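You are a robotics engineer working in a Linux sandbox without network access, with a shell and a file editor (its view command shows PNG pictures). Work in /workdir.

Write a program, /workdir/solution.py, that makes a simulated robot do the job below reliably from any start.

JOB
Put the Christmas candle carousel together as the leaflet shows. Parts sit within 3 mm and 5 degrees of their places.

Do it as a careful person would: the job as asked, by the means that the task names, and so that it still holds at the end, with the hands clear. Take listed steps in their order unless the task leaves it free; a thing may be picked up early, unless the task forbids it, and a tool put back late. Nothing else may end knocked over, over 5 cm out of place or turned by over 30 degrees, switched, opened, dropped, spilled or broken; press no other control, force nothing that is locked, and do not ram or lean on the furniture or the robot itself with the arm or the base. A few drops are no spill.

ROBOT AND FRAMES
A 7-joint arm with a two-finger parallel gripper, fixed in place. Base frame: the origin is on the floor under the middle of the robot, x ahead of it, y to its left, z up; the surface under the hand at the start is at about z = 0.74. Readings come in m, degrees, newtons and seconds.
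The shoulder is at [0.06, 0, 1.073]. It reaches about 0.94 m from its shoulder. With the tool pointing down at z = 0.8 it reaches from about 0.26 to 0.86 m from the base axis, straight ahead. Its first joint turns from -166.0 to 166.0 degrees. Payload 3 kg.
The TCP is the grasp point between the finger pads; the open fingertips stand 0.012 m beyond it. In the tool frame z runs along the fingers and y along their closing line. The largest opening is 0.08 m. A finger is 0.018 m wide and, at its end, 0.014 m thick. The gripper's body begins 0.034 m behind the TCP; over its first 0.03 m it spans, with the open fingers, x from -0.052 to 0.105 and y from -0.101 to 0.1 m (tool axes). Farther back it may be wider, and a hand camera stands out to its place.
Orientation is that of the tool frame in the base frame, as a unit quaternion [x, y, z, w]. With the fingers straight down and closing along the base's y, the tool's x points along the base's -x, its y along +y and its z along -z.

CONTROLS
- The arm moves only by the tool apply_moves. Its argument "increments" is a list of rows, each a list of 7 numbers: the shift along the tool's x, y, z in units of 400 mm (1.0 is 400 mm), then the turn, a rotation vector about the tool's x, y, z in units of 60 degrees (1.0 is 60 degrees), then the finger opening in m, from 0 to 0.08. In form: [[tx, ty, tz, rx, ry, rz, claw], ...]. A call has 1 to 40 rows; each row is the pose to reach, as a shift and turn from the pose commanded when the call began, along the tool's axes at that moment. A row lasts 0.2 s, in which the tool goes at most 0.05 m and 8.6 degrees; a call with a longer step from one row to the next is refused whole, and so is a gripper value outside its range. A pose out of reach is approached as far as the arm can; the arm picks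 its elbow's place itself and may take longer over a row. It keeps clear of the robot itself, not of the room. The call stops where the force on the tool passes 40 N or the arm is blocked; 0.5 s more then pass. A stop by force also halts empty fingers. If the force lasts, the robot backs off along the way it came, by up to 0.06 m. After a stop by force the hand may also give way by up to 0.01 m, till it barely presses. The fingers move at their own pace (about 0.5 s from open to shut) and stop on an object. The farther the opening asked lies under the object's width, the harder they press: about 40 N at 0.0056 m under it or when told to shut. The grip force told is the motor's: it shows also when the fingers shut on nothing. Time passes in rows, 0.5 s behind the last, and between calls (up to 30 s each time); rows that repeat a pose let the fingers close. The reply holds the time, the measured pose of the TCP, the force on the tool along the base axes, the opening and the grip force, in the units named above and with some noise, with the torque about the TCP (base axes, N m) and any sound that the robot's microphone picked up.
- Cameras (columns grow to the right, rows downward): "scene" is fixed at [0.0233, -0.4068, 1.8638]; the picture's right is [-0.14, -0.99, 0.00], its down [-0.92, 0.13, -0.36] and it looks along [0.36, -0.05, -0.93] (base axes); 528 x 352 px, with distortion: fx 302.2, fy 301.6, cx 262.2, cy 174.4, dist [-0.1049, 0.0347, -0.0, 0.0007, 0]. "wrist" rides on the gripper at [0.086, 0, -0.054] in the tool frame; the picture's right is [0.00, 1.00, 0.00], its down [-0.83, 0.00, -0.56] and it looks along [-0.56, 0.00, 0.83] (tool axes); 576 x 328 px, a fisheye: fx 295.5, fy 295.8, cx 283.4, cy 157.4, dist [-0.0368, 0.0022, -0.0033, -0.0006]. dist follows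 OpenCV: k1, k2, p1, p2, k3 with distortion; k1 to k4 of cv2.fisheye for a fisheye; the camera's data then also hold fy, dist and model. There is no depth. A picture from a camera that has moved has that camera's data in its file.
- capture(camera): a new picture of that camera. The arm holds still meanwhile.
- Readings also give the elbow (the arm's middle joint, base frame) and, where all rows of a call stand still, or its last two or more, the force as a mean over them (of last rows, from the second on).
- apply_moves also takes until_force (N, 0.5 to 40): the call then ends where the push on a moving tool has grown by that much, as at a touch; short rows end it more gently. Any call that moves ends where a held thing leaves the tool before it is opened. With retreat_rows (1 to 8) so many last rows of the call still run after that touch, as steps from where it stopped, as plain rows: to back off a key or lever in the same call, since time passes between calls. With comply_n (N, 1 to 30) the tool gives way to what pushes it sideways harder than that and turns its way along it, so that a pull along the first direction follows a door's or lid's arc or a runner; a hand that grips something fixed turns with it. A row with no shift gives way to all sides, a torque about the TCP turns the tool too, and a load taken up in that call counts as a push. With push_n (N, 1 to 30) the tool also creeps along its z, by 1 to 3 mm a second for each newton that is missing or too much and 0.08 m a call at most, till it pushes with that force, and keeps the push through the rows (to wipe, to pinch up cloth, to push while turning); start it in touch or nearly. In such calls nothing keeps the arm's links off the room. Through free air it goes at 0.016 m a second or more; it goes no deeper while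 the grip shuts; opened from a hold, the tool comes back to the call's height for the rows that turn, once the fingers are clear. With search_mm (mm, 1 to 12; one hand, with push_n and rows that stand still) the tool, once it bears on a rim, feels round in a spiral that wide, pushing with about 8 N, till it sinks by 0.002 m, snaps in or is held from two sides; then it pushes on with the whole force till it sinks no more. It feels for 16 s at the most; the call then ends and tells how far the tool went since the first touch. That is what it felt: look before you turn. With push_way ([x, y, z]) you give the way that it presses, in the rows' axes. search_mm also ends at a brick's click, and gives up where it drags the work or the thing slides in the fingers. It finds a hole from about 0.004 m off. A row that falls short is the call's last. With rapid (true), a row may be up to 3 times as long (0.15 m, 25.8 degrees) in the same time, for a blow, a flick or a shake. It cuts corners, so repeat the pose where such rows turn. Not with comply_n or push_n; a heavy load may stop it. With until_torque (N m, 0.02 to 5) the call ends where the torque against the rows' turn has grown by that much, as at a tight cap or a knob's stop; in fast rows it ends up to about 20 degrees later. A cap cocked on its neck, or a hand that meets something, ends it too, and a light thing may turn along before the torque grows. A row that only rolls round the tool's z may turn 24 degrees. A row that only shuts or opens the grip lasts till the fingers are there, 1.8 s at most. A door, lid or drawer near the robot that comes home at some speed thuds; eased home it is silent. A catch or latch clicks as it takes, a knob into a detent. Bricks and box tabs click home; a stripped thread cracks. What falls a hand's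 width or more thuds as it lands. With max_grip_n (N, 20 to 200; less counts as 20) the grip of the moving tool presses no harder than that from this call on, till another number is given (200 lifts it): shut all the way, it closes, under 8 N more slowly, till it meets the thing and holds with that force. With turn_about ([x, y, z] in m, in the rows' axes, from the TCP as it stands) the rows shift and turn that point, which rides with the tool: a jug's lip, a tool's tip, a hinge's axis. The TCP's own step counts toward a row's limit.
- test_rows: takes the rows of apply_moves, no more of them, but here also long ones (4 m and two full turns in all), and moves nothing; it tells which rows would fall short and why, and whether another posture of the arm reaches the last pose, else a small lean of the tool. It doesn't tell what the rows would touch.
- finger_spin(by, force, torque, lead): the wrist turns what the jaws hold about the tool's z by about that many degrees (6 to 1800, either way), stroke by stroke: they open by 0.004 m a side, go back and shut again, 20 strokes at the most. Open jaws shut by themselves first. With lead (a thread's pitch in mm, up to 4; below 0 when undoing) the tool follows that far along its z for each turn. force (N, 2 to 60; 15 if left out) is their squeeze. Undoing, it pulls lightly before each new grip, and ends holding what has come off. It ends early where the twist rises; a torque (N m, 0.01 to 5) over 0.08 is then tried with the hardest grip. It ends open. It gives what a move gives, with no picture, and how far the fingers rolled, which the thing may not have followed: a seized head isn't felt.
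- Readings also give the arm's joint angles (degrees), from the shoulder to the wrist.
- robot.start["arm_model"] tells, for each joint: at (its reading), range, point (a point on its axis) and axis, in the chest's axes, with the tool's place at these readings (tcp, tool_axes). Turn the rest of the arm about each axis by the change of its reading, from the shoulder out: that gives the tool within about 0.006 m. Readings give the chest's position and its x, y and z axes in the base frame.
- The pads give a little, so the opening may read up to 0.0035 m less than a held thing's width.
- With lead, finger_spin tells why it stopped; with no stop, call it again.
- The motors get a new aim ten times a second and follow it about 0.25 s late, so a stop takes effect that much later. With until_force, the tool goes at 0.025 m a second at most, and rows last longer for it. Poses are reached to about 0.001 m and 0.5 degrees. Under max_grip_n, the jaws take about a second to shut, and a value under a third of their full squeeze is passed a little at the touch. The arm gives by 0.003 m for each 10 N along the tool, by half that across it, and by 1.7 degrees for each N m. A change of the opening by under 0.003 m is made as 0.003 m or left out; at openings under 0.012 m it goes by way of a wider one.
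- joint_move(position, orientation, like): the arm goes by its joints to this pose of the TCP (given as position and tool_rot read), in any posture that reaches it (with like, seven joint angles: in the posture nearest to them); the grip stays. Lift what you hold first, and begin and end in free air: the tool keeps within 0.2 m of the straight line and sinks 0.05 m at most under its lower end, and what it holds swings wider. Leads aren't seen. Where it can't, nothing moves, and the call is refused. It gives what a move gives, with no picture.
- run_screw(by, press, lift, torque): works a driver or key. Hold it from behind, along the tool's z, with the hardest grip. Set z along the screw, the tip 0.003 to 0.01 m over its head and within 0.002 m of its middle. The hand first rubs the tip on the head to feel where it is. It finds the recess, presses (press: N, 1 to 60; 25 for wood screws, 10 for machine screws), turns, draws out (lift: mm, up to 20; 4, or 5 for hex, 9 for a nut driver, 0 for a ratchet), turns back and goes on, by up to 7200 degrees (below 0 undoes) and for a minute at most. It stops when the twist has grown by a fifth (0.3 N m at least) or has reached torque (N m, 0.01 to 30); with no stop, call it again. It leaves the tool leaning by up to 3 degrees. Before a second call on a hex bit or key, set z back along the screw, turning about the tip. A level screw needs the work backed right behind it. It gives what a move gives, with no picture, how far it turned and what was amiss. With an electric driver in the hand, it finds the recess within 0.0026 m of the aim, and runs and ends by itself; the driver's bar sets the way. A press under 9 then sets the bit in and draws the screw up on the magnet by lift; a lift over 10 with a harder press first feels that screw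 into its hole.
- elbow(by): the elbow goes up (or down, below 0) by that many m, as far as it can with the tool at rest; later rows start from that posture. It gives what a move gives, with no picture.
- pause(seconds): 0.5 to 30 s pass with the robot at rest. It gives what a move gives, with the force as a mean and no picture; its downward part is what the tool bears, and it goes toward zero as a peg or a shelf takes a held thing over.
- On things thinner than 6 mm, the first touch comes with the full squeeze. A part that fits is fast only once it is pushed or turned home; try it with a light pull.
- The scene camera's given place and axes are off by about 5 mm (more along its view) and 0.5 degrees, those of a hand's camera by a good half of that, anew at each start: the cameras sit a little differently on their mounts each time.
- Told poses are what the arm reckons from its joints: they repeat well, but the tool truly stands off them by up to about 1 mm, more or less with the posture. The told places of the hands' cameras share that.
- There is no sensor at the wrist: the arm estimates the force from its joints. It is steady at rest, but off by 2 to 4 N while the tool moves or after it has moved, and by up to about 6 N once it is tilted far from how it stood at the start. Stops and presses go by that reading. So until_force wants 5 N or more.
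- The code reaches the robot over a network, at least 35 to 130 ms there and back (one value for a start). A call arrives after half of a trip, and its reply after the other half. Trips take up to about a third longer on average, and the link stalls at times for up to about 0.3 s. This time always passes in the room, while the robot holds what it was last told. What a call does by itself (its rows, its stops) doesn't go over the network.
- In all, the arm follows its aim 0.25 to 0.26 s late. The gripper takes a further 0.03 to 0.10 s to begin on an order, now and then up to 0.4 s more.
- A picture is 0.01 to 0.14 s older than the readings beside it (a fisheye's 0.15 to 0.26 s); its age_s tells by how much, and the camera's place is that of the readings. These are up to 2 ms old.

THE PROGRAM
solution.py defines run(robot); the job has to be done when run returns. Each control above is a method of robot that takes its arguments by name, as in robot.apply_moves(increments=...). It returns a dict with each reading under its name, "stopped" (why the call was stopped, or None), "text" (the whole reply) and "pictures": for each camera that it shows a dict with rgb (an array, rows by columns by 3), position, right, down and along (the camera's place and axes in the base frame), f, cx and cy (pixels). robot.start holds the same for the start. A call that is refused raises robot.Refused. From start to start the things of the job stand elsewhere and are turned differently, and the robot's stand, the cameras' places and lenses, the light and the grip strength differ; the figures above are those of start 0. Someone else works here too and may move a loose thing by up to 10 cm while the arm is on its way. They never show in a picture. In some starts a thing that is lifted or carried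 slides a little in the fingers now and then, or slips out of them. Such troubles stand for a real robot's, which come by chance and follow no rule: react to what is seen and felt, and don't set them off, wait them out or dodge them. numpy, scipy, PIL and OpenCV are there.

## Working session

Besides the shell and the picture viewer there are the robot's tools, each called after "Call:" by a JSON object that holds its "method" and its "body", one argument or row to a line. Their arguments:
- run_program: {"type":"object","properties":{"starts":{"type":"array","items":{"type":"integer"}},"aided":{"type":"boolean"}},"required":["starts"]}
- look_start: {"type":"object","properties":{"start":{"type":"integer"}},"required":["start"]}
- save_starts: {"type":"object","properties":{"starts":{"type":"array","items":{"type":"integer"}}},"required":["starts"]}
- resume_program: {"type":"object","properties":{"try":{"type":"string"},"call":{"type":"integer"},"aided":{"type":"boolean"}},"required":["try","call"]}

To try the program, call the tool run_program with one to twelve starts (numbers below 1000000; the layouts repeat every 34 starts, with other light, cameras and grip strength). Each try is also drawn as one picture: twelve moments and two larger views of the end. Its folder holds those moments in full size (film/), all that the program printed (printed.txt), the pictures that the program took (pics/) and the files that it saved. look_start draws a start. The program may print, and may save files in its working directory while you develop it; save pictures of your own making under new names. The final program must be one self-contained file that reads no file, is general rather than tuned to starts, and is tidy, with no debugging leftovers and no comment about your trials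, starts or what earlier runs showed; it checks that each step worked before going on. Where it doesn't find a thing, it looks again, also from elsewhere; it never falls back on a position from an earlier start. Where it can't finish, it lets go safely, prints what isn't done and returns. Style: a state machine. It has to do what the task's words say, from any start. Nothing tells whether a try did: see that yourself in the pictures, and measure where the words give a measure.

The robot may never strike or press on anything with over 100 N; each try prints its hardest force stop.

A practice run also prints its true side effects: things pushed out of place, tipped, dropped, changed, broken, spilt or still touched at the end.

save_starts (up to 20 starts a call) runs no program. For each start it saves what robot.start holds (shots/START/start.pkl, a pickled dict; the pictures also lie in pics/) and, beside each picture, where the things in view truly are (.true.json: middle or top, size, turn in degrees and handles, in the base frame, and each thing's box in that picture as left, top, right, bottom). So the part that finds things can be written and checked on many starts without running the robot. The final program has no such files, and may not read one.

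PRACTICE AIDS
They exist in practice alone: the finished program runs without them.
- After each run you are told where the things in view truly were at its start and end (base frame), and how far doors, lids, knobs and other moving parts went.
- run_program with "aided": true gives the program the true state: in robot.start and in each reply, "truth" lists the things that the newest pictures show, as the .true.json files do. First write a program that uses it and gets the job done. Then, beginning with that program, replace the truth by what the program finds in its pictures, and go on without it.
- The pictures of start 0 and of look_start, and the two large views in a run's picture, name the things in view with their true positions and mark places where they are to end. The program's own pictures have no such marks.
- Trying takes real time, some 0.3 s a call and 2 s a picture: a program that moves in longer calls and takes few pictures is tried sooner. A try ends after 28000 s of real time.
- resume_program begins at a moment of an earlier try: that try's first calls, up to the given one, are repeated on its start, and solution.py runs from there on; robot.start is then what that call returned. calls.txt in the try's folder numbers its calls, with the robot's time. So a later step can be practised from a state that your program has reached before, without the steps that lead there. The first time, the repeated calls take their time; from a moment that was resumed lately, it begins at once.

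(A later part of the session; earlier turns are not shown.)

```bash
cd /workdir && cat src/f_kit.py src/f_find.py
```

```text
# ---------------------------------------------------------------- the leaflet's steps and the state of the work

@dataclass(eq=False)
class Seat:
    """A part's place: its frame on the carrier, how deep the part goes on, and the angle between the turns it may have."""

    names: tuple
    carrier: str
    frame: np.ndarray
    depth: float
    period: int


STEPS = [[Seat(names, carrier, frame, depth * MM, period) for frame in frames] for names, carrier, frames, depth, period in (
    (("turntable",), "base", ring(0, 1, 0, 22), 52.2, 15),
    (("singer", "snowman"), "turntable", ring(30, 3, 0, 6), 9.4, 15),
    (("post",), "base", ring(62, 4, 0, 18), 15.6, 15),
    (("cross",), "base", ring(0, 1, 0, 123.2), 13.8, 90),
    (("candle",), "base", ring(83, 4, 45, 18), 14.8, 15),
    (("hub",), "turntable", ring(0, 1, 30, 134.7), 14.3, 15),
    (("vane",), "hub", ring(17.5, 6, 0, 23), 16.1, 360),
)]
ROTOR = {"turntable": STEPS[1], "hub": STEPS[6]}


@functools.cache
def carousel_shape(name):
    """The room that the carousel takes once the parts of this name are on."""
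    shape, frames = Shape(5), {"base": np.eye(4)}
    for seat, *_ in STEPS:
        frames[seat.names[0]] = frames[seat.carrier] @ seat.frame
        points = place(frames[seat.names[0]], SHAPES[seat.names[0]].points) / MM
        radius = np.linalg.norm(points[:, :2], axis=1).max()
        shape.lathe(WOOD, [(radius, 0), (radius, points[:, 2].max())])
        if name in seat.names:
            break
    return shape.done()


def turning(point, degrees):
    return turned_about(np.eye(4), point, turn(Z, degrees))


class Bench:
    """What is known of the table: its corners, the things on it, and which of them sit in their seats."""

    def __init__(self, table):
        self.table, self.bodies, self.seated, self.in_hand = table, [], {}, None

    def named(self, *names):
        return [body for body in self.bodies if body.name in names]

    def loose(self, *names):
        return [body for body in self.named(*names) if body not in self.seated.values()]

    def missing(self):
        counts = {name: count - len(self.named(name)) - (name == self.in_hand) for name, count in COUNTS.items()}
        return {name: count for name, count in counts.items() if count > 0}

    def carrier(self, seat):
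        return self.named(seat.carrier)[0]

    def open_seats(self):
        """The empty seats of the first step that is not done."""
        empty = ([seat for seat in step if seat not in self.seated] for step in STEPS)
        empty = ([seat for seat in step if seat not in self.seated] for n, step in enumerate(STEPS) if n not in SKIP) #dev
        return next(filter(None, empty), [])

    def stack(self, body):
        """The body and all that sits on it."""
        return [body] + [rider for seat, part in self.seated.items() if seat.carrier == body.name for rider in self.stack(part)]

    def move(self, body, motion):
        for rider in self.stack(body):
            rider.pose = motion @ rider.pose

    def follow(self, views, body, motions):
        self.move(body, best_move(views_of(body, views, 2) or views[-1:], self.stack(body), self.bodies, motions))

    def unseat(self, body):
        riders = self.stack(body)
        self.seated = {seat: part for seat, part in self.seated.items() if part not in riders}

    def sits(self, body, seat):
        offset = inverse(self.carrier(seat).pose @ seat.frame) @ body.pose
        askew = abs(wrap(heading(offset[:3, 0]), seat.period)) if seat.period >= 90 else 0
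        return np.linalg.norm(offset[:3, 3]) < 3 * MM and max(askew, angle(offset[:3, 2], Z)) < 5

    def refit(self, views, body, expected, slack):
        """Fits a body near a pose and moves what sits on it along; tells whether it is there."""
        known = body.pose
        self.move(body, expected @ inverse(known))
        body.expect(expected, slack)
        quality = refit(views, body, self.bodies, 0.62)
        fitted, body.pose = body.pose, expected
        self.move(body, (fitted if quality > FOUND else known) @ inverse(expected))
        log("locate", body.name, (place(fitted, body.shape.centre) - place(known, body.shape.centre)) / MM, np.degrees(spin_of(fitted @ inverse(known))), quality)
        return quality > FOUND

    def locate(self, views, body):
        """Fits a body that should be near its known pose; tells whether it is there."""
        if body in self.seated.values():
            return self.locate_rotor(views, body)
        if body.pose[2, 2] < 0.996 or body.name == "vane":
            return self.refit(views, body, settled(body), (3, 3, 1.5, 4, 3, 3))
        return self.refit(views, body, settled(body), (3, 3, 0.05 if body.name == "candle" else 1, 0.05, 0.05, 4))

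    def locate_rotor(self, views, body):
        """Finds the base, and how far the turntable or the hub has turned on it."""
        base, period = self.named("base")[0], PERIODS[body.name] if self.stack(body) == [body] else 360
        self.locate(views, base)
        centred = base.pose @ pose(local(base.pose, body.position) * Z, turn(Z, heading(base.pose[:3, :3].T @ body.pose[:3, 0])))
        self.move(body, centred @ inverse(body.pose))
        self.follow(views, body, [turning(body.position, degrees) for degrees in sorted(range(-period // 2, period // 2, 6), key=abs)])
        best, most = centred, 0.0
        for expected in [centred, body.pose][:1 + (apart(centred, body.pose)[1] > 1)]:
            if self.refit(views, body, expected, (1.5, 1.5, 0.7, 0.2, 0.2, 4) if body.name == "hub" else (0.1, 0.1, 0.1, 0.03, 0.03, 4)):
                met = sum(evidence(views, rider, self.bodies)[0] for rider in self.stack(body))
                if met > 1.05 * most:
                    best, most = body.pose, met
        self.move(body, best @ inverse(body.pose))
        log("ROTOR", body.name, apart(centred, best)[1]) if apart(centred, best)[1] > 3 else 0
        return most > 0

    def confirm(self, views, seat):
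        """Tells whether a part sits in its seat; if it plainly does not, it counts as loose from now on."""
        body = self.seated[seat]
        home = body.pose
        body.expect(home, (0.5, 0.5, 0.5, 0.3, 0.3, 1))
        usual = refit(views, body, self.bodies, tries=1)
        body.expect(home, (1, 1, 4, 3, 3, 3), home)
        quality = refit(views, body, self.bodies, 0.6)
        astray = quality > max(0.6, usual + 0.2) and not self.sits(body, seat)
        log("confirm", body.name, (inverse(home) @ body.pose)[:3, 3] / MM, np.degrees(spin_of(inverse(home) @ body.pose)), usual, quality, astray)
        if not astray:
            body.pose = home
        if astray or usual < 0.3 and is_gone(views, body, self.bodies):
            log("UNSEAT", body.name)
            self.unseat(body)
        return seat in self.seated

    def seek(self, views):
        """Looks for all that is missing: as it was laid out, else as it may have fallen."""
        search = Search(views, self.bodies, self.table)
        for rests in (RESTS, FALLS):
            for name, count in self.missing().items():
                if name in rests:
                    self.bodies += search.find(name, count, rests[name])

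    def review(self, views):
        """Follows what has moved, and seeks what is no longer where it was."""
        for base in self.named("base"):
            if views_of(base, views) and not self.locate(views, base):
                for reach in (0.125, 0.025):
                    self.follow(views, base, [pose((*shift, 0)) for shift in pixel_grid((-5, -5), (6, 6), 1) * reach / 5])
                self.follow(views, base, [turning(base.position, degrees) for degrees in range(-45, 45, 5)])
                self.locate(views, base)
        for body in self.named(*ROTOR):
            if body in self.seated.values() and views_of(body, views):
                self.locate(views, body)
        done = sum(all(seat in self.seated for seat in step) for step in STEPS[:-1])
        for seat in itertools.chain(*STEPS[max(0, done - 1):]):
            if seat in self.seated and views_of(self.seated[seat], views):
                self.confirm(views, seat)
        for body in self.loose(*set(SHAPES) - {"base"}):
            met, expected = evidence(views, body, self.bodies)
            if met < FOUND * (expected - 30) and not self.locate(views, body) and is_gone(views, body, self.bodies):
                log("GONE", body.name, body.centre)
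                self.bodies.remove(body)
        if self.missing():
            log("missing", self.missing())
            self.seek(views)
        for seat in itertools.chain(*STEPS):
            for body in self.loose(*seat.names):
                if seat not in self.seated and self.named(seat.carrier) and self.sits(body, seat):
                    self.seated[seat] = body


# ---------------------------------------------------------------- finding things

LEVEL, TUMBLED = (5, 5, 0.6, 0.1, 0.1, 8), (4, 4, 4, 10, 10, 8)
FOUND = 0.45
COUNTS = {name: 1 for name in SHAPES} | {"post": 4, "candle": 4, "singer": 2, "vane": 6}
PERIODS = {"leaflet": 360, "base": 90, "vane rack": 360, "post rack": 360, "turntable": 120, "hub": 60, "cross": 90, "vane": 360}

# Roll and pitch in degrees, and mm above the table, of the ways in which things are laid out, and in which they lie after a fall.
RESTS = {name: [(0, 0, 0)] for name in SHAPES} | {
    "post": [(0, 0, 6), (0, 0, 0)],
    "candle": [(0, 0, 6), (0, 0, 0)],
    "vane": [(-38, 9, 0), (0, 4, 9), (89, -11, 0), (-89, -11, 0), (160, 5, 0), (-25, -5, 8)],
}
FALLS = {
    "turntable": [(0, 106, 0), (0, 0, 22)],
    "hub": [(180, 0, 0), (0, 90, 0)],
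    "cross": [(180, 0, 0)],
    "post": [(0, 90.6, 0), (0, 90.6, 18), (0, 0, 18)],
    "candle": [(0, 90, 0), (0, 90, 18), (0, 0, 18)],
    "singer": [(0, 96.6, 0), (0, 96.6, 18), (0, 0, 18), (0, 0, 28)],
    "snowman": [(0, 96.8, 0), (0, 96.8, 18), (0, 0, 18), (0, 0, 28)],
}


def resting(shape, roll, pitch, height):
    axes = turn(Y, pitch) @ turn(X, roll)
    return pose((0, 0, TABLE + height * MM - (shape.points @ axes[2]).min()), axes)


def settled(body):
    """The body's pose with the exact tilt and height of the rest that it is near."""
    frame = body.pose
    if body.name not in PERIODS and abs(frame[2, 2]) < 0.9:
        frame = frame @ pose(axes=turn(Z, heading(-frame[2, :2])))
    for rest in RESTS[body.name] + FALLS.get(body.name, []):
        exact = resting(body.shape, *rest)
        if angle(frame[2, :3], exact[2, :3]) < 5:
            frame = turned_about(frame, body.centre, swing(frame[:3, :3] @ exact[2, :3], Z))
            rise = place(exact, body.shape.centre)[2] - body.centre[2]
            if abs(rise) < 2.8 * MM:
                return shifted(frame, rise * Z)
    return frame


def spread_out(points, count):
    """Indices of some points that lie far apart, beginning with the first."""
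    chosen, gaps = [0], np.full(len(points), np.inf)
    while len(chosen) < min(count, len(points)):
        gaps = np.minimum(gaps, np.linalg.norm(points - points[chosen[-1]], axis=1))
        chosen.append(gaps.argmax())
    return chosen


@functools.cache
def probes(shape):
    """Points inside a shape with their colours, and points just outside it."""
    if shape is SHAPES["leaflet"]:
        rim = [(0, 0), (0, -1), (0, 1)] + [(0, y) for y in np.linspace(-0.9, 0.9, 12)] + list(itertools.product(np.linspace(0.02, 0.1, 6), (-1, 1)))
        inner, outer = (np.array([(up + gap) * turn(Y, -60)[:, 0] + y * (0.211 - gap) * Y for up, y in rim]) for gap in (0.008, -0.012))
        return inner, np.full(len(rim), WHITE), outer
    margin = 4 * MM + shape.radius / 40
    points = np.random.default_rng(0).uniform(shape.low - 2 * margin, shape.high + 2 * margin, (60000, 3))
    gaps, colours = shape.distance(points)
    inner = np.flatnonzero((gaps < -0.15 * margin) & (colours < HOLE))
    inner = inner[np.argsort(np.linalg.norm(points[inner] - points[inner].mean(0), axis=1) + 5 * gaps[inner])]
    chosen = list(inner[spread_out(points[inner], 36)])
    for colour in set(colours[inner]) - {colours[inner[0]]}:
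        rare = inner[colours[inner] == colour]
        chosen += list(rare[spread_out(points[rare], 6)])
    outer = points[(gaps > margin) & (gaps < 1.4 * margin)]
    return points[chosen], colours[chosen], outer[spread_out(outer, 36)]


def table_top(views):
    """Corners of the part of the table cloth that the views show."""
    spots = np.insert(pixel_grid((-1.5, -1.5), (1.495, 1.495), 0.01), 2, TABLE, 1)
    green = np.any([view.labels[view.cells(view.project(spots))] == GREEN for view in views], 0)
    green = cv2.morphologyEx(green.reshape(300, 300).astype(np.uint8), cv2.MORPH_OPEN, np.ones((5, 5), np.uint8))
    _, patches = cv2.connectedComponents(cv2.dilate(green, np.ones((15, 15), np.uint8)))
    largest = np.bincount(patches.ravel(), green.ravel()).argmax()
    return cv2.boxPoints(cv2.minAreaRect(spots[((patches == largest) & (green > 0)).ravel(), :2].astype(np.float32)))


def inset(corners, points):
    """How far points lie within a rectangle, seen from above."""
    inward = unit(np.roll(corners, -1, 0) - corners)
    return (np.asarray(points)[..., :2] @ inward.T - np.sum(corners * inward, 1)).min(-1)


class Search:
    """Finds things in a set of views by the colours that the things already known leave unexplained."""

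    def __init__(self, views, known, table):
        self.views, self.known, self.table = views, [], table
        self.labels = [view.labels.copy() for view in views]
        self.random = np.random.default_rng(0)
        for view, labels in zip(views, self.labels):
            pixels = pixel_grid((0, 0), view.size, 1)
            beyond = view.cells(pixels[inset(table, view.on_level(pixels, TABLE)) < 0.015])
            labels[beyond] = np.where(labels[beyond] == GREEN, GREEN, HAND)
        for body in known:
            self.explain(body)

    def explain(self, body):
        self.known.append(body)
        for view, labels in zip(self.views, self.labels):
            pixels, colours = view.cover(body, most=1e9)
            cells = view.cells(pixels)
            labels[cells] = HAND if body.name == "leaflet" else np.where(labels[cells] == colours, OTHER, labels[cells])

    def _seen(self, poses, points):
        world = points @ poses[:, :3, :3].transpose(0, 2, 1) + poses[:, None, :3, 3]
        return np.array([labels[view.cells(view.project(world))] for view, labels in zip(self.views, self.labels)])

    def _inside(self, poses, points, colours):
        seen = self._seen(poses, points)
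        votes = np.where((seen == colours) & (seen != OTHER), 1, np.where(seen == GREEN, -1.0, 0.2 * (seen != HAND)))
        return (votes.sum(0) / np.maximum((seen != HAND).sum(0), 1)).mean(1)

    def _score(self, shape, poses):
        points, colours, outer = probes(shape)
        seen = self._seen(poses, outer)
        clear = np.where(seen == GREEN, 1, 0.7 * ((seen != colours[0]) & (seen != HAND))).max(0).mean(1)
        return self._inside(poses, points, colours) + 0.7 * clear

    def _guesses(self, shape, rest, period):
        """Poses of one rest, at all places and turns, whose inner points show the right colours."""
        points, colours, _ = probes(shape)
        span = np.linalg.norm(((shape.points - points[0]) @ rest[:3, :3].T)[:, :2], axis=1).max()
        step = 2.5 * MM + span / 35
        first = place(rest, points[0])
        spots = np.insert(pixel_grid(self.table.min(0), self.table.max(0), step), 2, first[2], 1)
        spots = spots[inset(self.table, spots) > 0]
        seen = self._seen(np.eye(4)[None], spots)[:, 0]
        spots = spots[((seen == colours[0]).sum(0) > 0) & ((seen == GREEN).sum(0) < 0.26 * (seen != HAND).sum(0))]
        for body in self.known:
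            spots = spots[body.shape.distance(local(body.pose, spots))[0] > 0]
        count, found = 1 + int(np.radians(period) * span / (1.4 * step)), []
        for yaw in np.arange(count) * period / count:
            poses = np.tile(turned_about(rest, first, turn(Z, yaw)), (len(spots), 1, 1))
            poses[:, :3, 3] += spots - first
            for used, least in ((slice(1, 3), -0.1), (slice(3, 7), 0.1), (slice(0, 16), 0.36)):
                poses = poses[self._inside(poses, points[used], colours[used]) > least]
            found.append(poses)
        return np.concatenate(found)

    def _sharpen(self, body):
        """Climbs to the best colour score near the body's pose, then fits its edges. Gives the agreement."""
        for scale in (1, 0.8, 0.6, 0.4):
            twists = self.random.normal(size=(150, 6)) * body.slack * SLACK_UNITS * scale
            twists[:, 3:] *= min(1, 0.06 / body.shape.radius)
            moves = np.tile(np.eye(4), (len(twists), 1, 1))
            moves[:, :3, 3], moves[:, :3, :3] = twists[:, :3], spin(twists[:, 3:])
            scores = self._score(body.shape, body.nudged(body.pose, moves))
            body.pose = body.nudged(body.pose, twist(twists[np.argsort(-scores)[:8]].mean(0)))
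        fit(self.views, [body], self.known, (5, 3, 2))
        return agreement(self.views, body, self.known)

    def find(self, name, count, rests):
        """Up to `count` things of one kind that are not known yet."""
        shape = SHAPES[name]
        guesses = [self._guesses(shape, resting(shape, *rest), 360 if any(rest[:2]) else PERIODS.get(name, 0)) for rest in rests]
        poses, ways = np.concatenate(guesses), np.repeat(range(len(rests)), [len(guess) for guess in guesses])
        centres = poses[:, :3, :3] @ shape.centre + poses[:, :3, 3]
        scores = np.concatenate([self._score(shape, part) for part in np.array_split(poses, 1 + len(poses) // 2000)])
        found, misses = [], 0
        while len(found) < count and misses < 4 and scores.max(initial=0) > 0.8:
            gaps, top = np.linalg.norm(centres - centres[scores.argmax()], axis=1), scores.max()
            rivals = np.flatnonzero((gaps < 0.02) & (scores > top - 0.3))
            rivals = rivals[np.argsort(-scores[rivals])]
            quality, best = FOUND, None
            for index in rivals[np.sort(np.unique(ways[rivals], return_index=True)[1])]:
                body = Body(name, shape, poses[index], TUMBLED if any(rests[ways[index]][:2]) else LEVEL)
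                result = self._sharpen(body)
                if result > quality:
                    quality, best = result, body
                if quality > 0.8:
                    break
            scores[gaps < 0.012] = 0
            if best is None:
                log('   miss', name, body.centre, top)
                misses += 1
            else:
                found.append(best)
                self.explain(best)
                stale = (gaps < 2 * shape.radius) & (scores > 0.8)
                scores[stale] = self._score(shape, poses[stale])
        return found
```

```bash
cd /workdir && cat src/d_view.py src/e_fit.py; cat ed.py build.py devtail.py devrun.py
```

```text
# ---------------------------------------------------------------- pictures

# Mean and spread of log(red / green), log(green / blue) and log(brightness), the table cloth being zero.
PAINTS = {
    GREEN: ((0.02, 0.00, -0.2), (0.08, 0.07, 0.45)),
    WOOD: ((0.42, 0.19, 0.22), (0.06, 0.09, 0.38)),
    BROWN: ((0.71, 0.13, -0.2), (0.10, 0.11, 0.50)),
    RED: ((1.30, -0.09, -0.4), (0.26, 0.11, 0.50)),
    BLUE: ((-0.15, -0.62, -0.6), (0.15, 0.18, 0.45)),
    WHITE: ((0.25, -0.10, 0.30), (0.05, 0.07, 0.35)),
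    BLACK: ((0.23, -0.14, -0.8), (0.07, 0.07, 0.45)),
    BRASS: ((0.52, 0.66, -0.2), (0.15, 0.28, 0.65)),
    HOLE: ((0.95, 0.00, -1.3), (0.60, 0.25, 0.50)),
    STEEL: ((0.35, -0.02, -0.1), (0.15, 0.16, 0.60)),
    TOP: ((0.42, 0.19, 0.0), (0.07, 0.10, 0.5)),
    OTHER: ((0.40, 0.00, 0.0), (9.0, 9.0, 9.0)),
}
PAINT_MEAN, PAINT_SPREAD = (np.array([PAINTS[k][i] for k in sorted(PAINTS)], np.float32) for i in (0, 1))
USUAL_CLOTH = np.array([-0.26, 0.15, 4.7], np.float32)


def tones(rgb):
    log = np.log(np.maximum(rgb, 0) + 8)
    return np.stack([log[..., 0] - log[..., 1], log[..., 1] - log[..., 2],
                     np.log(np.maximum(rgb.mean(-1), 0) + 8)], -1)


def pixel_grid(low, high, step):
    return np.stack(np.meshgrid(np.arange(low[0], high[0], step), np.arange(low[1], high[1], step)), -1).reshape(-1, 2)


class View:
    """A picture with its lens and pose; for the wrist camera also the tool's pose and opening."""

    def __init__(self, picture, camera=None, tool=None, opening=0.0, margin=2.5, table=None):
        self.rgb = np.ascontiguousarray(picture["rgb"], np.float32)
        self.size = np.array(self.rgb.shape[1::-1])
        self.focal = np.array([picture["f"], picture.get("fy", picture["f"])])
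        self.middle = np.array([picture["cx"], picture["cy"]])
        self.dist = np.array(picture.get("dist", np.zeros(5)), float)
        self.fisheye = picture.get("model") == "fisheye"
        self.camera = self.told(picture) if camera is None else camera
        self.tool, self.opening, self.table = tool, opening, table
        tone = tones(cv2.blur(self.rgb, (3, 3))[::3, ::3]).reshape(-1, 3)
        cloth = tone[(tone[:, 0] < -0.1) & (tone[:, 1] > 0.02) & (tone[:, 1] - tone[:, 0] > 0.27)]
        self.cloth = np.median(cloth, 0) if len(cloth) > 200 else USUAL_CLOTH
        self.hand = [] if tool is None else [Body("hand", fingers_shape(opening, margin), tool)]

    def labels(self):
        """The colour class of each pixel; HAND where nothing of the room shows."""
        tone = tones(cv2.GaussianBlur(self.rgb, (3, 3), 0.6)) - self.cloth
        costs = [np.sum(((tone - mean) / spread) ** 2, -1) + 2 * np.log(spread).sum() for mean, spread in zip(PAINT_MEAN[:HOLE], PAINT_SPREAD)]
        labels = np.argmin(costs, 0).astype(np.uint8)
        pixels = pixel_grid((0, 0), self.size, 4) + 1.5
        hidden = ~self.shows(pixels, 1) | (cast(self.hand, self.eye, self.rays(pixels))[2] >= 0)
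        hidden = hidden.reshape(-1, (self.size[0] + 3) // 4).repeat(4, 0).repeat(4, 1)
        labels[hidden[:self.size[1], :self.size[0]]] = HAND
        labels[[0, -1]] = labels[:, [0, -1]] = HAND
        return labels

    def cells(self, pixels):
        """Rows and columns of pixels; those outside the picture fall on its rim."""
        cells = np.clip(pixels + 0.5, 0, self.size - 1).astype(int)
        return cells[..., 1], cells[..., 0]

    def cover(self, body, others=(), most=1500):
        """Pixels where the body should show, and its colours there."""
        corners = self.project(place(body.pose, body.shape.points[::7]))
        low, high = np.clip([corners.min(0) - 1, corners.max(0) + 2], 0, self.size).astype(int)
        pixels = pixel_grid(low, high, 1 + int(np.sqrt(np.prod(high - low) / most)))
        _, colour, index = cast([body, *others], self.eye, self.rays(pixels))
        return pixels[index == 0], colour[index == 0]

    @staticmethod
    def told(picture):
        axes = np.array([picture["right"], picture["down"], picture["along"]], float).T
        return pose(picture["position"], Rotation.from_matrix(axes).as_matrix())

    @property
    def eye(self):
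        return self.camera[:3, 3]

    def lens(self, points):
        """Pixels of points given in the camera's frame."""
        x, y, z, k = points[..., 0], points[..., 1], points[..., 2], self.dist
        if self.fisheye:
            r = np.hypot(x, y) + 1e-12
            a = np.minimum(np.arctan2(r, z), 1.5)
            s = a * a
            scale = a * (1 + s * (k[0] + s * (k[1] + s * (k[2] + s * k[3])))) / r
            return np.stack([x * scale, y * scale], -1) * self.focal + self.middle
        z = np.maximum(z, 0.5 * np.hypot(x, y) + 1e-9)
        x, y = x / z, y / z
        s = x * x + y * y
        scale = 1 + s * (k[0] + s * (k[1] + s * k[4]))
        return np.stack([x * scale + 2 * k[2] * x * y + k[3] * (s + 2 * x * x),
                         y * scale + k[2] * (s + 2 * y * y) + 2 * k[3] * x * y], -1) * self.focal + self.middle

    def project(self, points):
        return self.lens(local(self.camera, points))

    def rays(self, pixels):
        ideal = (pixels - self.middle) / self.focal
        for _ in range(6):
            r = np.linalg.norm(ideal, axis=-1, keepdims=True) + 1e-12
            a = r if self.fisheye else np.arctan(r)
            rays = np.concatenate([ideal * np.sin(a) / r, np.cos(a)], -1)
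            ideal = ideal + 1.08 * (pixels - self.lens(rays)) / self.focal
        return rays @ self.camera[:3, :3].T

    def on_level(self, pixels, height):
        rays = self.rays(pixels)
        return self.eye + rays * (height - self.eye[2]) / np.minimum(rays[..., 2:], -1e-3)

    def shows(self, pixels, margin=2):
        inside = np.all((pixels > margin) & (pixels < self.size - 1 - margin), -1)
        if self.fisheye:
            inside &= np.linalg.norm((pixels - self.middle) / self.focal, axis=-1) < 1.02
        return inside

    def sample(self, pixels):
        flat = np.asarray(pixels, np.float32).reshape(-1, 2)
        padded = np.vstack([flat, np.zeros((1024 - len(flat) % 1024, 2), np.float32)]).reshape(-1, 1024, 2)
        rgb = cv2.remap(self.rgb, padded, None, cv2.INTER_LINEAR, borderMode=cv2.BORDER_REPLICATE)
        return rgb.reshape(-1, 3)[:len(flat)].reshape(np.shape(pixels)[:-1] + (3,))

    def likeness(self, rgb, colour):
        """From 0 to 1: how well these pixel values suit a colour class."""
        gap = (tones(rgb) - self.cloth - PAINT_MEAN[colour]) / PAINT_SPREAD[colour]
        return 1 / (1 + (np.sum(gap * gap, -1) / 8) ** 2)


# ---------------------------------------------------------------- fitting shapes to edges

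BLUR = 0.4
Edges = namedtuple("Edges", "points normals outward pixels found")


def visible_edges(view, body, others):
    """Outline points of a body with one colour on one side and another on the other."""
    points, tangents = body.shape.outline(local(body.pose, view.eye))
    pixels = view.project(place(body.pose, points))
    along = view.project(place(body.pose, points + 1e-4 * tangents)) - pixels
    normals = unit(along)[:, ::-1] * (1, -1)
    depth = np.linalg.norm(place(body.pose, points) - view.eye, axis=1)
    index = np.flatnonzero(view.shows(pixels, 5) & (np.linalg.norm(along, axis=1) * depth > 3e-5 * view.focal[0]))
    ray = unit(place(body.pose, points[index]) - view.eye)
    step = view.rays(pixels[index] + normals[index]) - view.rays(pixels[index])

    def probe(bodies, offsets):
        found = cast(bodies, view.eye, unit(np.vstack([ray + offset * step for offset in offsets])))
        return (item.reshape(len(offsets), -1) for item in found)

    hit, colour, _ = probe([body], (-0.03, 0.03))
    keep = (colour[0] != colour[1]) & (np.abs(hit.min(0) - depth[index]) < 2.5 * MM)
    index, ray, step = index[keep], ray[keep], step[keep]
    hit, colour, _ = probe({body, *others, *view.hand}, (-1.8, -0.03, 0.03, 1.8))
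    colour[(colour == GREEN) & (inset(view.table, view.on_level(pixels[index], TABLE)) < 0.01)] = OTHER
    keep = (colour[0] == colour[1]) & (colour[1] != colour[2]) & (colour[2] == colour[3]) & (colour.max(0) != HAND)
    keep &= hit[1:3].min(0) > depth[index] - 2.5 * MM
    index, behind = index[keep], hit[1:3, keep] > depth[index[keep]] + 2.5 * MM
    return points[index], normals[index], 1.0 * behind[1] - behind[0], pixels[index], colour[1, keep], colour[2, keep]


def match_edges(view, body, others, reach):
    """Looks up to `reach` pixels across each expected edge for the change between its two colours."""
    points, normals, outward, pixels, before, after = visible_edges(view, body, others)
    if not len(points):
        return Edges(points, normals, outward, pixels, np.zeros(0))
    offsets = np.arange(-int(2 * reach) - 6, int(2 * reach) + 7) * 0.5
    line = pixels[:, None] + offsets[:, None] * normals[:, None]
    side = 0.7 * normals[:, None, ::-1] * (1, -1)
    profile = (view.sample(line - side) + view.sample(line + side)) / 2
    first, second = (profile[:, :-10] + profile[:, 2:-8]) / 2, (profile[:, 8:-2] + profile[:, 10:]) / 2
    slope = profile[:, 6:-4] + profile[:, 7:-3] - profile[:, 4:-6] - profile[:, 3:-7]
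    offsets, rows = offsets[5:-5], np.arange(len(points))
    suits = 1.0
    for rgb, own, across in ((first, before[:, None], after[:, None]), (second, after[:, None], before[:, None])):
        suits = suits * np.where(own == OTHER, 1 - 0.8 * view.likeness(rgb, across), view.likeness(rgb, own))
    strength = np.linalg.norm(slope, axis=-1)
    peak = (strength[:, 1:-1] >= strength[:, :-2]) & (strength[:, 1:-1] >= strength[:, 2:])
    score = (np.sqrt(strength) * suits * np.exp(-0.5 * (offsets / reach) ** 2))[:, 1:-1] * peak
    best = score.argmax(1) + 1
    left, top, right = (strength[rows, best + k] for k in (-1, 0, 1))
    offset = offsets[best] + np.clip(0.25 * (right - left) / (2 * top - left - right + 1e-6), -0.3, 0.3)
    found = np.clip(2.5 * suits[rows, best] - 0.25, 0, 1) * np.clip(top / 30 - 0.2, 0, 1) * peak[rows, best - 1]
    return Edges(points, normals, outward, pixels + offset[:, None] * normals, found)


def edge_terms(view, body, edges):
    """Pixel errors across the edges, and their slopes for a twist of the body's anchor and of the camera."""
    seen = local(view.camera, place(body.pose, edges.points))
    pixels = view.lens(seen)
    error = np.sum((pixels - edges.pixels) * edges.normals, 1)
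    slope = np.stack([np.sum((view.lens(seen + 1e-5 * axis) - pixels) * edges.normals, 1) for axis in (X, Y, Z)], 1) / 1e-5
    own = slope @ view.camera[:3, :3].T @ (body.pose @ body.anchor)[:3, :3]
    return error, np.hstack([own, np.cross(local(body.anchor, edges.points), own), -slope, -np.cross(seen, slope)])


def views_of(body, views, count=5):
    """The nearest views that have the body in them."""
    points = place(body.pose, body.shape.points[::23])
    near = [view for view in views if view.shows(view.project(points)).mean() > 0.35]
    return sorted(near, key=lambda view: np.linalg.norm(view.eye - body.centre))[:count]


def fit(views, bodies, others, reaches, mount_slack=FIRM, lead=0):
    """Moves the bodies, and the camera on its mount, till the edges meet those in the pictures. Gives the camera's move.

    The search begins `lead` slacks away from the expected poses."""
    starts, cameras = [body.pose for body in bodies], [view.camera for view in views]
    slacks = np.array([body.slack for body in bodies] + [mount_slack]) * SLACK_UNITS
    stiffness, twists = slacks.ravel() ** -2, lead * slacks

    def apply():
        for body, start, vector in zip(bodies, starts, twists):
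            body.pose = body.nudged(start, twist(vector))
        for view, camera in zip(views, cameras):
            view.camera = camera @ twist(twists[-1])

    apply()
    for reach in reaches:
        matches = [(number, view, match_edges(view, body, others, reach))
                   for number, body in enumerate(bodies) for view in views_of(body, views)]
        for scale in (0.5, 0.25, 0.15):
            normal, pull = np.diag(stiffness), stiffness * twists.ravel()
            for number, view, edges in matches:
                error, slopes = edge_terms(view, bodies[number], edges)
                weight = edges.found / (1 + (error / (scale * reach + 0.1)) ** 2) * 25 / (1 + len(error) / 80)
                block = np.r_[6 * number:6 * number + 6, -6:0]
                # Blur makes a whole outline look wider or narrower; that share of the error moves nothing.
                swell = weight * edges.outward
                weighted = slopes.T * weight - np.outer(slopes.T @ swell, swell) / (swell @ edges.outward + BLUR ** -2)
                normal[np.ix_(block, block)] += weighted @ slopes
                pull[block] += weighted @ error
            twists -= np.linalg.solve(normal, pull).reshape(-1, 6)
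            apply()
    return twist(twists[-1])


def evidence(views, body, others):
    """How many of the body's edge points the pictures show where they should be, and how many they should show."""
    met, expected = 0.0, 0
    for view in views_of(body, views):
        edges = match_edges(view, body, others, 2.5)
        error, _ = edge_terms(view, body, edges)
        met, expected = met + np.sum(edges.found * np.exp(-0.5 * error ** 2)), expected + len(error)
    return met, expected


def agreement(views, body, others):
    met, expected = evidence(views, body, others)
    return met / (expected + 6)


def refit(views, body, others, enough=0.75, tries=8):
    """Fits a body from its expected pose and, till the agreement is enough, from poses round it. Gives the best agreement."""
    expected, random = body.pose, np.random.default_rng(0)
    best, quality = expected, -1.0
    for attempt in range(tries):
        body.pose = expected
        fit(views, [body], others, (12, 6, 3, 2) if attempt else (6, 3, 2), lead=1.2 * random.normal(size=6) * (attempt > 1))
        result = agreement(views, body, others)
        if result > quality + 0.02:
            best, quality = body.pose, result
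        if attempt and quality > enough:
            break
    body.pose = best
    return quality


def likenesses(view, pixels):
    """For each pixel: how well it suits each colour class."""
    return view.likeness(view.sample(pixels)[:, None], np.minimum(np.arange(HAND + 1), OTHER))


def is_gone(views, body, others):
    """Whether the pictures show the body's place, but neither its edges nor its colours."""
    gain, count = 0.0, 0
    for view in views_of(body, views):
        rest = [other for other in (*others, *view.hand) if other is not body]
        pixels, own = view.cover(body, rest)
        behind, suits = cast(rest, view.eye, view.rays(pixels))[1], likenesses(view, pixels)
        rows = np.flatnonzero((own != behind) & (np.maximum(own, behind) < OTHER) & view.shows(pixels))
        gain, count = gain + np.sum(suits[rows, own[rows]] - 2 * suits[rows, behind[rows]]), count + len(rows)
    return count > 40 and gain < 0 and agreement(views, body, others) < 0.4


def best_move(views, movers, others, moves):
    """Of several moves of some bodies, the first of those after which their colours suit the pictures best."""
    random, scores = np.random.default_rng(0), np.linspace(1, 0, len(moves))
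    points = np.vstack([place(body.pose, body.shape.points) for body in movers])
    points = np.vstack([place(move, random.choice(points, 1 + 3000 // len(moves))) for move in moves])
    for view in views:
        pixels = view.project(points)
        pixels = pixels[view.shows(pixels)]
        rays, suits = view.rays(pixels), likenesses(view, pixels)
        depth, behind, _ = cast([body for body in (*others, *view.hand) if body not in movers], view.eye, rays)
        for number, move in enumerate(moves):
            hit, own, _ = cast(movers, local(move, view.eye), rays @ move[:3, :3])
            scores[number] += suits[np.arange(len(rays)), np.where(hit < depth, own, behind)].sum()
    return moves[scores.argmax()]


def sub(f,a,b):
    f='/workdir/src/'+f if '/' not in f else f
    s=open(f).read(); assert s.count(a)>=1,('missing',f,a); assert s.count(a)==1,('ambiguous',f,a); open(f,'w').write(s.replace(a,b,1))
def cut(f,a,b,new):
    """replace from marker a up to (not including) marker b"""
    f='/workdir/src/'+f if '/' not in f else f
    s=open(f).read(); assert s.count(a)==1,(s.count(a),a); i=s.index(a); j=len(s) if b is None else s.index(b,i+1); open(f,'w').write(s[:i]+new+s[j:])
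"""python3 build.py [final | resume-state-file]"""
import sys,glob,re
src=''.join(open(f).read() for f in sorted(glob.glob('/workdir/src/[a-y]_*.py')))
arg=sys.argv[1] if len(sys.argv)>1 else None
if arg=='final':
    src=''.join(l for l in src.splitlines(True) if not re.match(r'\s*log\(',l) and '#dev' not in l)
else:
    states=re.findall(r'    def (\w+)\(self\)',src[src.index('    # ---- states'):])
    src+=open('/workdir/rec.py').read()+open('/workdir/devtail.py').read()+f'RESUME={("/workdir/"+arg) if arg else None!r}\nSTATES={states!r}\n'+open('/workdir/devrun.py').read()
open('/workdir/solution.py','w').write(src); compile(src,'s','exec'); print(len(src.splitlines()),'lines')

_LOG=[None,None]
def log(*a):
    import time
    def f(x):
        if isinstance(x,np.ndarray): return '['+' '.join(f'{v:.3f}' if np.abs(x).max()<1.2 and 0.7<x.ravel()[-1] and x.size==3 else f'{v:.0f}' if x.size==7 else f'{v:.2f}' for v in x.ravel())+']'
        return f'{x:.2f}' if isinstance(x,(float,np.floating)) else str(x)
    s=' '.join(map(f,a))
    if _LOG[0] is None: print(s); return
    _LOG[0].write(f'{_LOG[1].n} {s}\n'); _LOG[0].flush()
SKIP=()
_SEATS=[s for st in STEPS for s in st]
def pack(job):
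    b=job.bench; p=job.plan
    d={k:v for k,v in job.__dict__.items() if k not in ('robot','arm','bench','planner','plan','scene') and not callable(v)}
    return dict(d=d,table=b.table,bodies=[(x.name,x.pose) for x in b.bodies],seated={_SEATS.index(k):b.bodies.index(x) for k,x in b.seated.items()},kin=job.arm.kinematics.__dict__,aim=job.arm.aim,claw=job.arm.claw,joints=job.arm.joints,
        plan=None if p is None else tuple(p._replace(part=b.bodies.index(p.part) if p.part in b.bodies else (p.part.name,p.part.pose),grip=tuple(p.grip),seat=_SEATS.index(p.seat) if p.seat else None)))
def unpack(job,saved):
    b=job.bench; mk=lambda n,p: Body(n,SHAPES[n],p)
    job.__dict__.update(saved['d']); b.table=saved['table']; b.bodies=[mk(*x) for x in saved['bodies']]; b.seated={_SEATS[k]:b.bodies[i] for k,i in saved['seated'].items()}
    job.arm.kinematics.__dict__.update(saved['kin']); job.arm.aim=saved['aim']; job.arm.claw=saved['claw']; job.arm.joints=saved['joints']
    if saved['plan']:
        p=Plan(*saved['plan']); job.plan=p._replace(part=mk(*p.part) if isinstance(p.part,tuple) else b.bodies[p.part],grip=Grip(*p.grip),seat=None if p.seat is None else _SEATS[p.seat])

def run(robot):
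    import pickle,time,os,traceback,builtins
    global print
    r=_Rec(robot); _LOG[:]=open('notes.txt','w'),r; t0=time.time()
    def print(*a): builtins.print(*a); log('PRINT',*a)
    os.makedirs('states',exist_ok=True)
    if RESUME:
        saved=pickle.load(open(RESUME,'rb')); first0=pickle.load(open(os.path.dirname(RESUME)+'/start.pk','rb')); r.start=dict(robot.start,pictures=first0['pictures'],arm_model=first0['arm_model'])
    pickle.dump(r.start,open('states/start.pk','wb'))
    job=Job(r); first='survey'
    if RESUME: unpack(job,saved); first=RESUME.split('/')[-1].split('_',1)[1][:-4]
    def wrapped(name):
        inner=getattr(job,name)
        def state():
            pickle.dump(pack(job),open(f'states/{r.n:04d}_{name}.pkl','wb'))
            if os.path.exists('/workdir/STOP') or os.path.exists('STOP'): return None
            return inner()
        state.__name__=name
        return state
    for name in STATES: setattr(job,name,wrapped(name))
    try: job.run(getattr(job,first))
    except Exception: print(traceback.format_exc()[-900:])
    print('seated',len(job.bench.seated),'real',round(time.time()-t0),'cpu',round(time.process_time()))
```

```bash
cd /workdir && cat dev.py tmp/t7.py tmp/u4.py nt.sh; ls tmp/w_*; grep -n "def \|^class " src/b_shape.py
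```

```text
"""dev helpers: load the source modules into one namespace"""
import glob,os,json,sys,pickle,re,time
_here=os.path.dirname(os.path.abspath(__file__))
for _f in sorted(glob.glob(_here+'/src/[a-y]_*.py')): exec(compile(open(_f).read(),_f,'exec'))
np.set_printoptions(precision=4,suppress=True,linewidth=170)
def loadpic(path):
    p=json.load(open(path[:-4]+'.json')); p['rgb']=cv2.imread(path)[:,:,::-1].copy(); return p
def shot(s): return pickle.load(open(f'{_here}/shots/{s}/start.pkl','rb'))
def draw(view,bodies,scale=3,crop=None,others=(),reach=3,size=None):
    pts=[];
    for b in bodies:
        o=[x for x in list(bodies)+list(others) if x is not b]
        e=match_edges(view,b,o,reach); pts.append((view.project(place(b.pose,e.points)),e.found))
    allp=np.vstack([p for p,_ in pts]+[np.zeros((0,2))])
    if crop=='auto' and len(allp):
        lo=allp.min(0)-8; hi=allp.max(0)+8; c=(lo+hi)/2; r=(hi-lo).max()/2; lo=c-r; scale=size/(2*r); wh=(size,size)
    elif crop=='auto': lo=np.zeros(2); scale=size/view.size[0]; wh=(size,size)
    elif crop is None: lo=np.zeros(2); wh=tuple((view.size*scale).astype(int))
    else: lo=np.array(crop[:2],float); wh=(int((crop[2]-crop[0])*scale),int((crop[3]-crop[1])*scale))
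    im=cv2.warpAffine(np.ascontiguousarray(view.rgb[:,:,::-1]).astype('u1'),np.array([[scale,0,-lo[0]*scale],[0,scale,-lo[1]*scale]]),wh,flags=cv2.INTER_CUBIC)
    for p,f in pts:
        for q,w in zip((p-lo)*scale,f):
            cv2.circle(im,tuple((q*16).astype(int)),16 if scale>1.6 else 4,(255,255,0) if w>0.3 else (255,0,255),-1,cv2.LINE_AA,4)
    return im
def sheet(ims,cols,path='/workdir/tmp/a.png'):
    h=max(i.shape[0] for i in ims); w=max(i.shape[1] for i in ims)
    ims=[np.pad(i,((0,h-i.shape[0]),(0,w-i.shape[1]),(0,0))) for i in ims]
    while len(ims)%cols: ims.append(ims[0]*0)
    cv2.imwrite(path,np.vstack([np.hstack(ims[i:i+cols]) for i in range(0,len(ims),cols)]))
def rundir(r,s=None): return sorted(glob.glob(f'{_here}/runs/{int(r):03d}_start{"*" if s is None else s}'))[0]
def starts_of(r): return sorted(int(d.split('start')[-1]) for d in glob.glob(f'{_here}/runs/{int(r):03d}_start*'))
def readlog(r,s=None):
    out=[]; f=open(rundir(r,s)+'/log.pkl','rb')
    while True:
        try: out.append(pickle.load(f))
        except Exception: return out
NOMINAL = pose((0.0862,0,-0.0546), turn(Y,-34.22) @ turn(Z,90))
def runviews(r,s=None,mount=NOMINAL):
    d=rundir(r,s); files=sorted(glob.glob(d+'/pics/*_wrist.png'),key=lambda f:int(os.path.basename(f).split('_')[0])); out=[]; last=None
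    for it in readlog(r,s):
        rep=it[2]
        if isinstance(rep,dict) and 'position' in rep: last=rep
        if isinstance(rep,dict) and rep.get('pictures',{}).get('wrist') is not None:
            p=dict(rep['pictures']['wrist']); p['rgb']=cv2.imread(files[len(out)])[:,:,::-1]
            T=pose(last['position'],Rotation.from_quat(last['tool_rot']).as_matrix())
            v=View(p,T@mount,T,last['width']); v.call=it[3] if len(it)>3 else 0; out.append(v)
    return out
exec(open(_here+'/devtail.py').read())
def jobat(r,s,call,name=''):
    """the job as it was at the last state that began at or before that call"""
    f=[x for x in sorted(glob.glob(rundir(r,s)+f'/states/*{name}.pkl'),key=lambda x:(os.path.basename(x)[:4],os.path.getmtime(x))) if int(os.path.basename(x)[:4])<=call][-1]
    class R: start=pickle.load(open(rundir(r,s)+'/states/start.pk','rb'))
    j=Job(R); unpack(j,pickle.load(open(f,'rb'))); j.file=f; return j
@functools.cache
def _caps(r,s):
    files=sorted(glob.glob(rundir(r,s)+'/pics/*_wrist.png'),key=lambda f:int(os.path.basename(f).split('_')[0])); out={}
    for it in readlog(r,s):
        rep=it[2]
        if isinstance(rep,dict) and 'position' in rep: last=rep
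        if isinstance(rep,dict) and rep.get('pictures',{}).get('wrist') is not None and len(out)<len(files): out[it[3]]=(files[len(out)],rep['pictures']['wrist'],last)
    return out
def viewat(r,s,call,j):
    f,p,last=_caps(r,s)[call]; T=toolof(last)
    v=View(dict(p,rgb=cv2.imread(f)[:,:,::-1]),T@j.mount,T,last['width'],1.5,j.bench.table); v.call=call
    if j.held is not None: v.hand.append(Body(j.plan.part.name,j.plan.part.shape,T@j.held))
    return v
def toolof(r): return pose(r['position'],Rotation.from_quat(r['tool_rot']).as_matrix())
import sys; sys.path.insert(0,'/workdir')
from dev import *
def world(s):
    if os.path.exists(f'tmp/w_{s}.txt'): r,st=open(f'tmp/w_{s}.txt').read().split(); return jobat(r,st,min(int(os.path.basename(f)[:4]) for f in glob.glob(rundir(r,st)+'/states/*choose.pkl')),'choose')
    class R: start=shot(s)
    j=Job(R); j.bench.bodies=[Body(n,SHAPES[n],p) for n,p in pickle.load(open(f'tmp/world11_{s}.pkl','rb'))]; j.bench.table=table_top(runviews(11,s)[1:9]); return j
def play(j,s):
    b=j.bench; tables=0
    def flat(v): f=pose(axes=turn(Z,heading(v.pose[:3,0])))@resting(v.shape,*(RESTS[v.name][0] if v.name=='vane' else (0,0,0))); v.pose=shifted(f,(v.centre-place(f,v.shape.centre))*(1,1,0))
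    try:
      while True:
        nxt=j.choose()
        if nxt==j.spin:
            d=j.planner.spin_for(b.open_seats()); print('spin',d); tt=b.named('turntable')[0]; b.move(tt,turning(tt.position,d)); continue
        if nxt==j.topple: print('TOPPLE'); flat(next(filter(j.planner.topple,b.loose('vane')))); continue
        if nxt!=j.pick: print('END',s,len(b.seated)); break
        p=j.plan; pick=stand_off(p.part.pose@p.grip.before); b.bodies.remove(p.part); j.held=inverse(p.grip.after)
        st=j.planner.route((pick,p.pick_joints),(j.target(0.06),p.goal_joints),place(j.held,p.part.shape.points),TABLE+.12)
        p.part.pose=j.target()@j.held; b.bodies.append(p.part); j.held=None
        if p.seat: b.seated[p.seat]=p.part; tables=0
        else: flat(p.part); tables+=1
        if tables>3: raise Trouble('loop')
    except Trouble as e: print('END',s,'FAIL',e)
if __name__=='__main__':
    for s in map(int,sys.argv[1:]): play(world(s),s)
import sys; sys.path.insert(0,'/workdir')
from dev import *
def why(j,relief,tools,op):
    k=j.arm.kinematics
    f=relief.cost(placed(tools,finger_points(op)),0); h=relief.cost(placed(tools,HAND_POINTS),0.5)
    low,st=k.postures(tools); ab=np.array([stand_off(t) for t in tools]); _,st2=k.solve(ab,low,16); a=relief.arm_cost(k,low)
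    ok=lambda x:np.isfinite(x)
    print('n',len(tools),'down',(tools[:,2,2]<-.3).sum(),'fing',ok(f).sum(),'hand',ok(h).sum(),'both',ok(f+h).sum(),'ik',ok(st).sum(),'ik2',ok(st+st2).sum(),'free+ik',ok(f+h+st).sum(),'+ik2',ok(f+h+st+st2).sum(),'all',ok(f+h+st+st2+a).sum())
    return f,h,st,st2,a
def topmap(j,scale=1):
    r=j.planner.relief(); m=np.clip((r.maps[0]-TABLE)/0.12,0,1)**0.4*255
    return cv2.resize(cv2.cvtColor(m.astype('u1')[::-1,::-1].copy(),cv2.COLOR_GRAY2BGR),None,fx=scale,fy=scale)
if __name__=='__main__':
  for s,name in ((9,'cross'),(13,'cross'),(7,'singer'),(12,'vane')):
    c=[int(l.split()[0]) for l in open(rundir(16,s)+'/notes.txt') if 'no way to handle the '+name in l][0]
    j=jobat(16,s,c,'choose'); p=j.bench.loose(name)[0]
    print(s,name,c,p.centre,Rotation.from_matrix(p.pose[:3,:3]).as_euler('xyz',True).round(),'settled z',settled(p)[2,3],'r',np.linalg.norm(p.centre[:2]-(0.06,0)))
    before,after,w,pr=map(np.array,zip(*ALL_GRIPS[name]))
    why(j,j.planner.relief([p]),settled(p)@before,w+PLAY)
#!/bin/bash
# nt.sh RUN START from to
awk -v a=${3:-0} -v b=${4:-99999} '$1>=a && $1<=b' runs/$(printf %03d $1)_start$2/notes.txt | sed -e 's/stopped in row \([0-9]*\): the force on the tool changed.*got/STOP\1/' -e 's/ \[\]$//' -e 's/ None//' | cut -c1-170
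tmp/w_10.txt
tmp/w_11.txt
tmp/w_12.txt
tmp/w_13.txt
tmp/w_14.txt
tmp/w_6.txt
tmp/w_7.txt
tmp/w_9.txt
8:class Shape:
11:    def __init__(self, spacing=1.2):
18:    def _shares(self, length, least=1):
22:    def _edge(self, points, tangents):
26:    def lathe(self, colour, profile, at=(0, 0)):
38:    def prism(self, colour, outline, low, high, frame=np.eye(4)):
50:    def box(self, colour, xs, ys, zs, frame=np.eye(4)):
53:    def done(self):
59:    def outline(self, eye):
73:    def cast(self, eye, rays):
102:    def distance(self, points):
115:class Body:
118:    def __init__(self, name, shape, frame, slack=FIRM):
122:    def expect(self, frame, slack, anchor=None):
126:    def nudged(self, frame, move):
131:    def position(self):
135:    def centre(self):
139:def cast(bodies, eye, rays):
```

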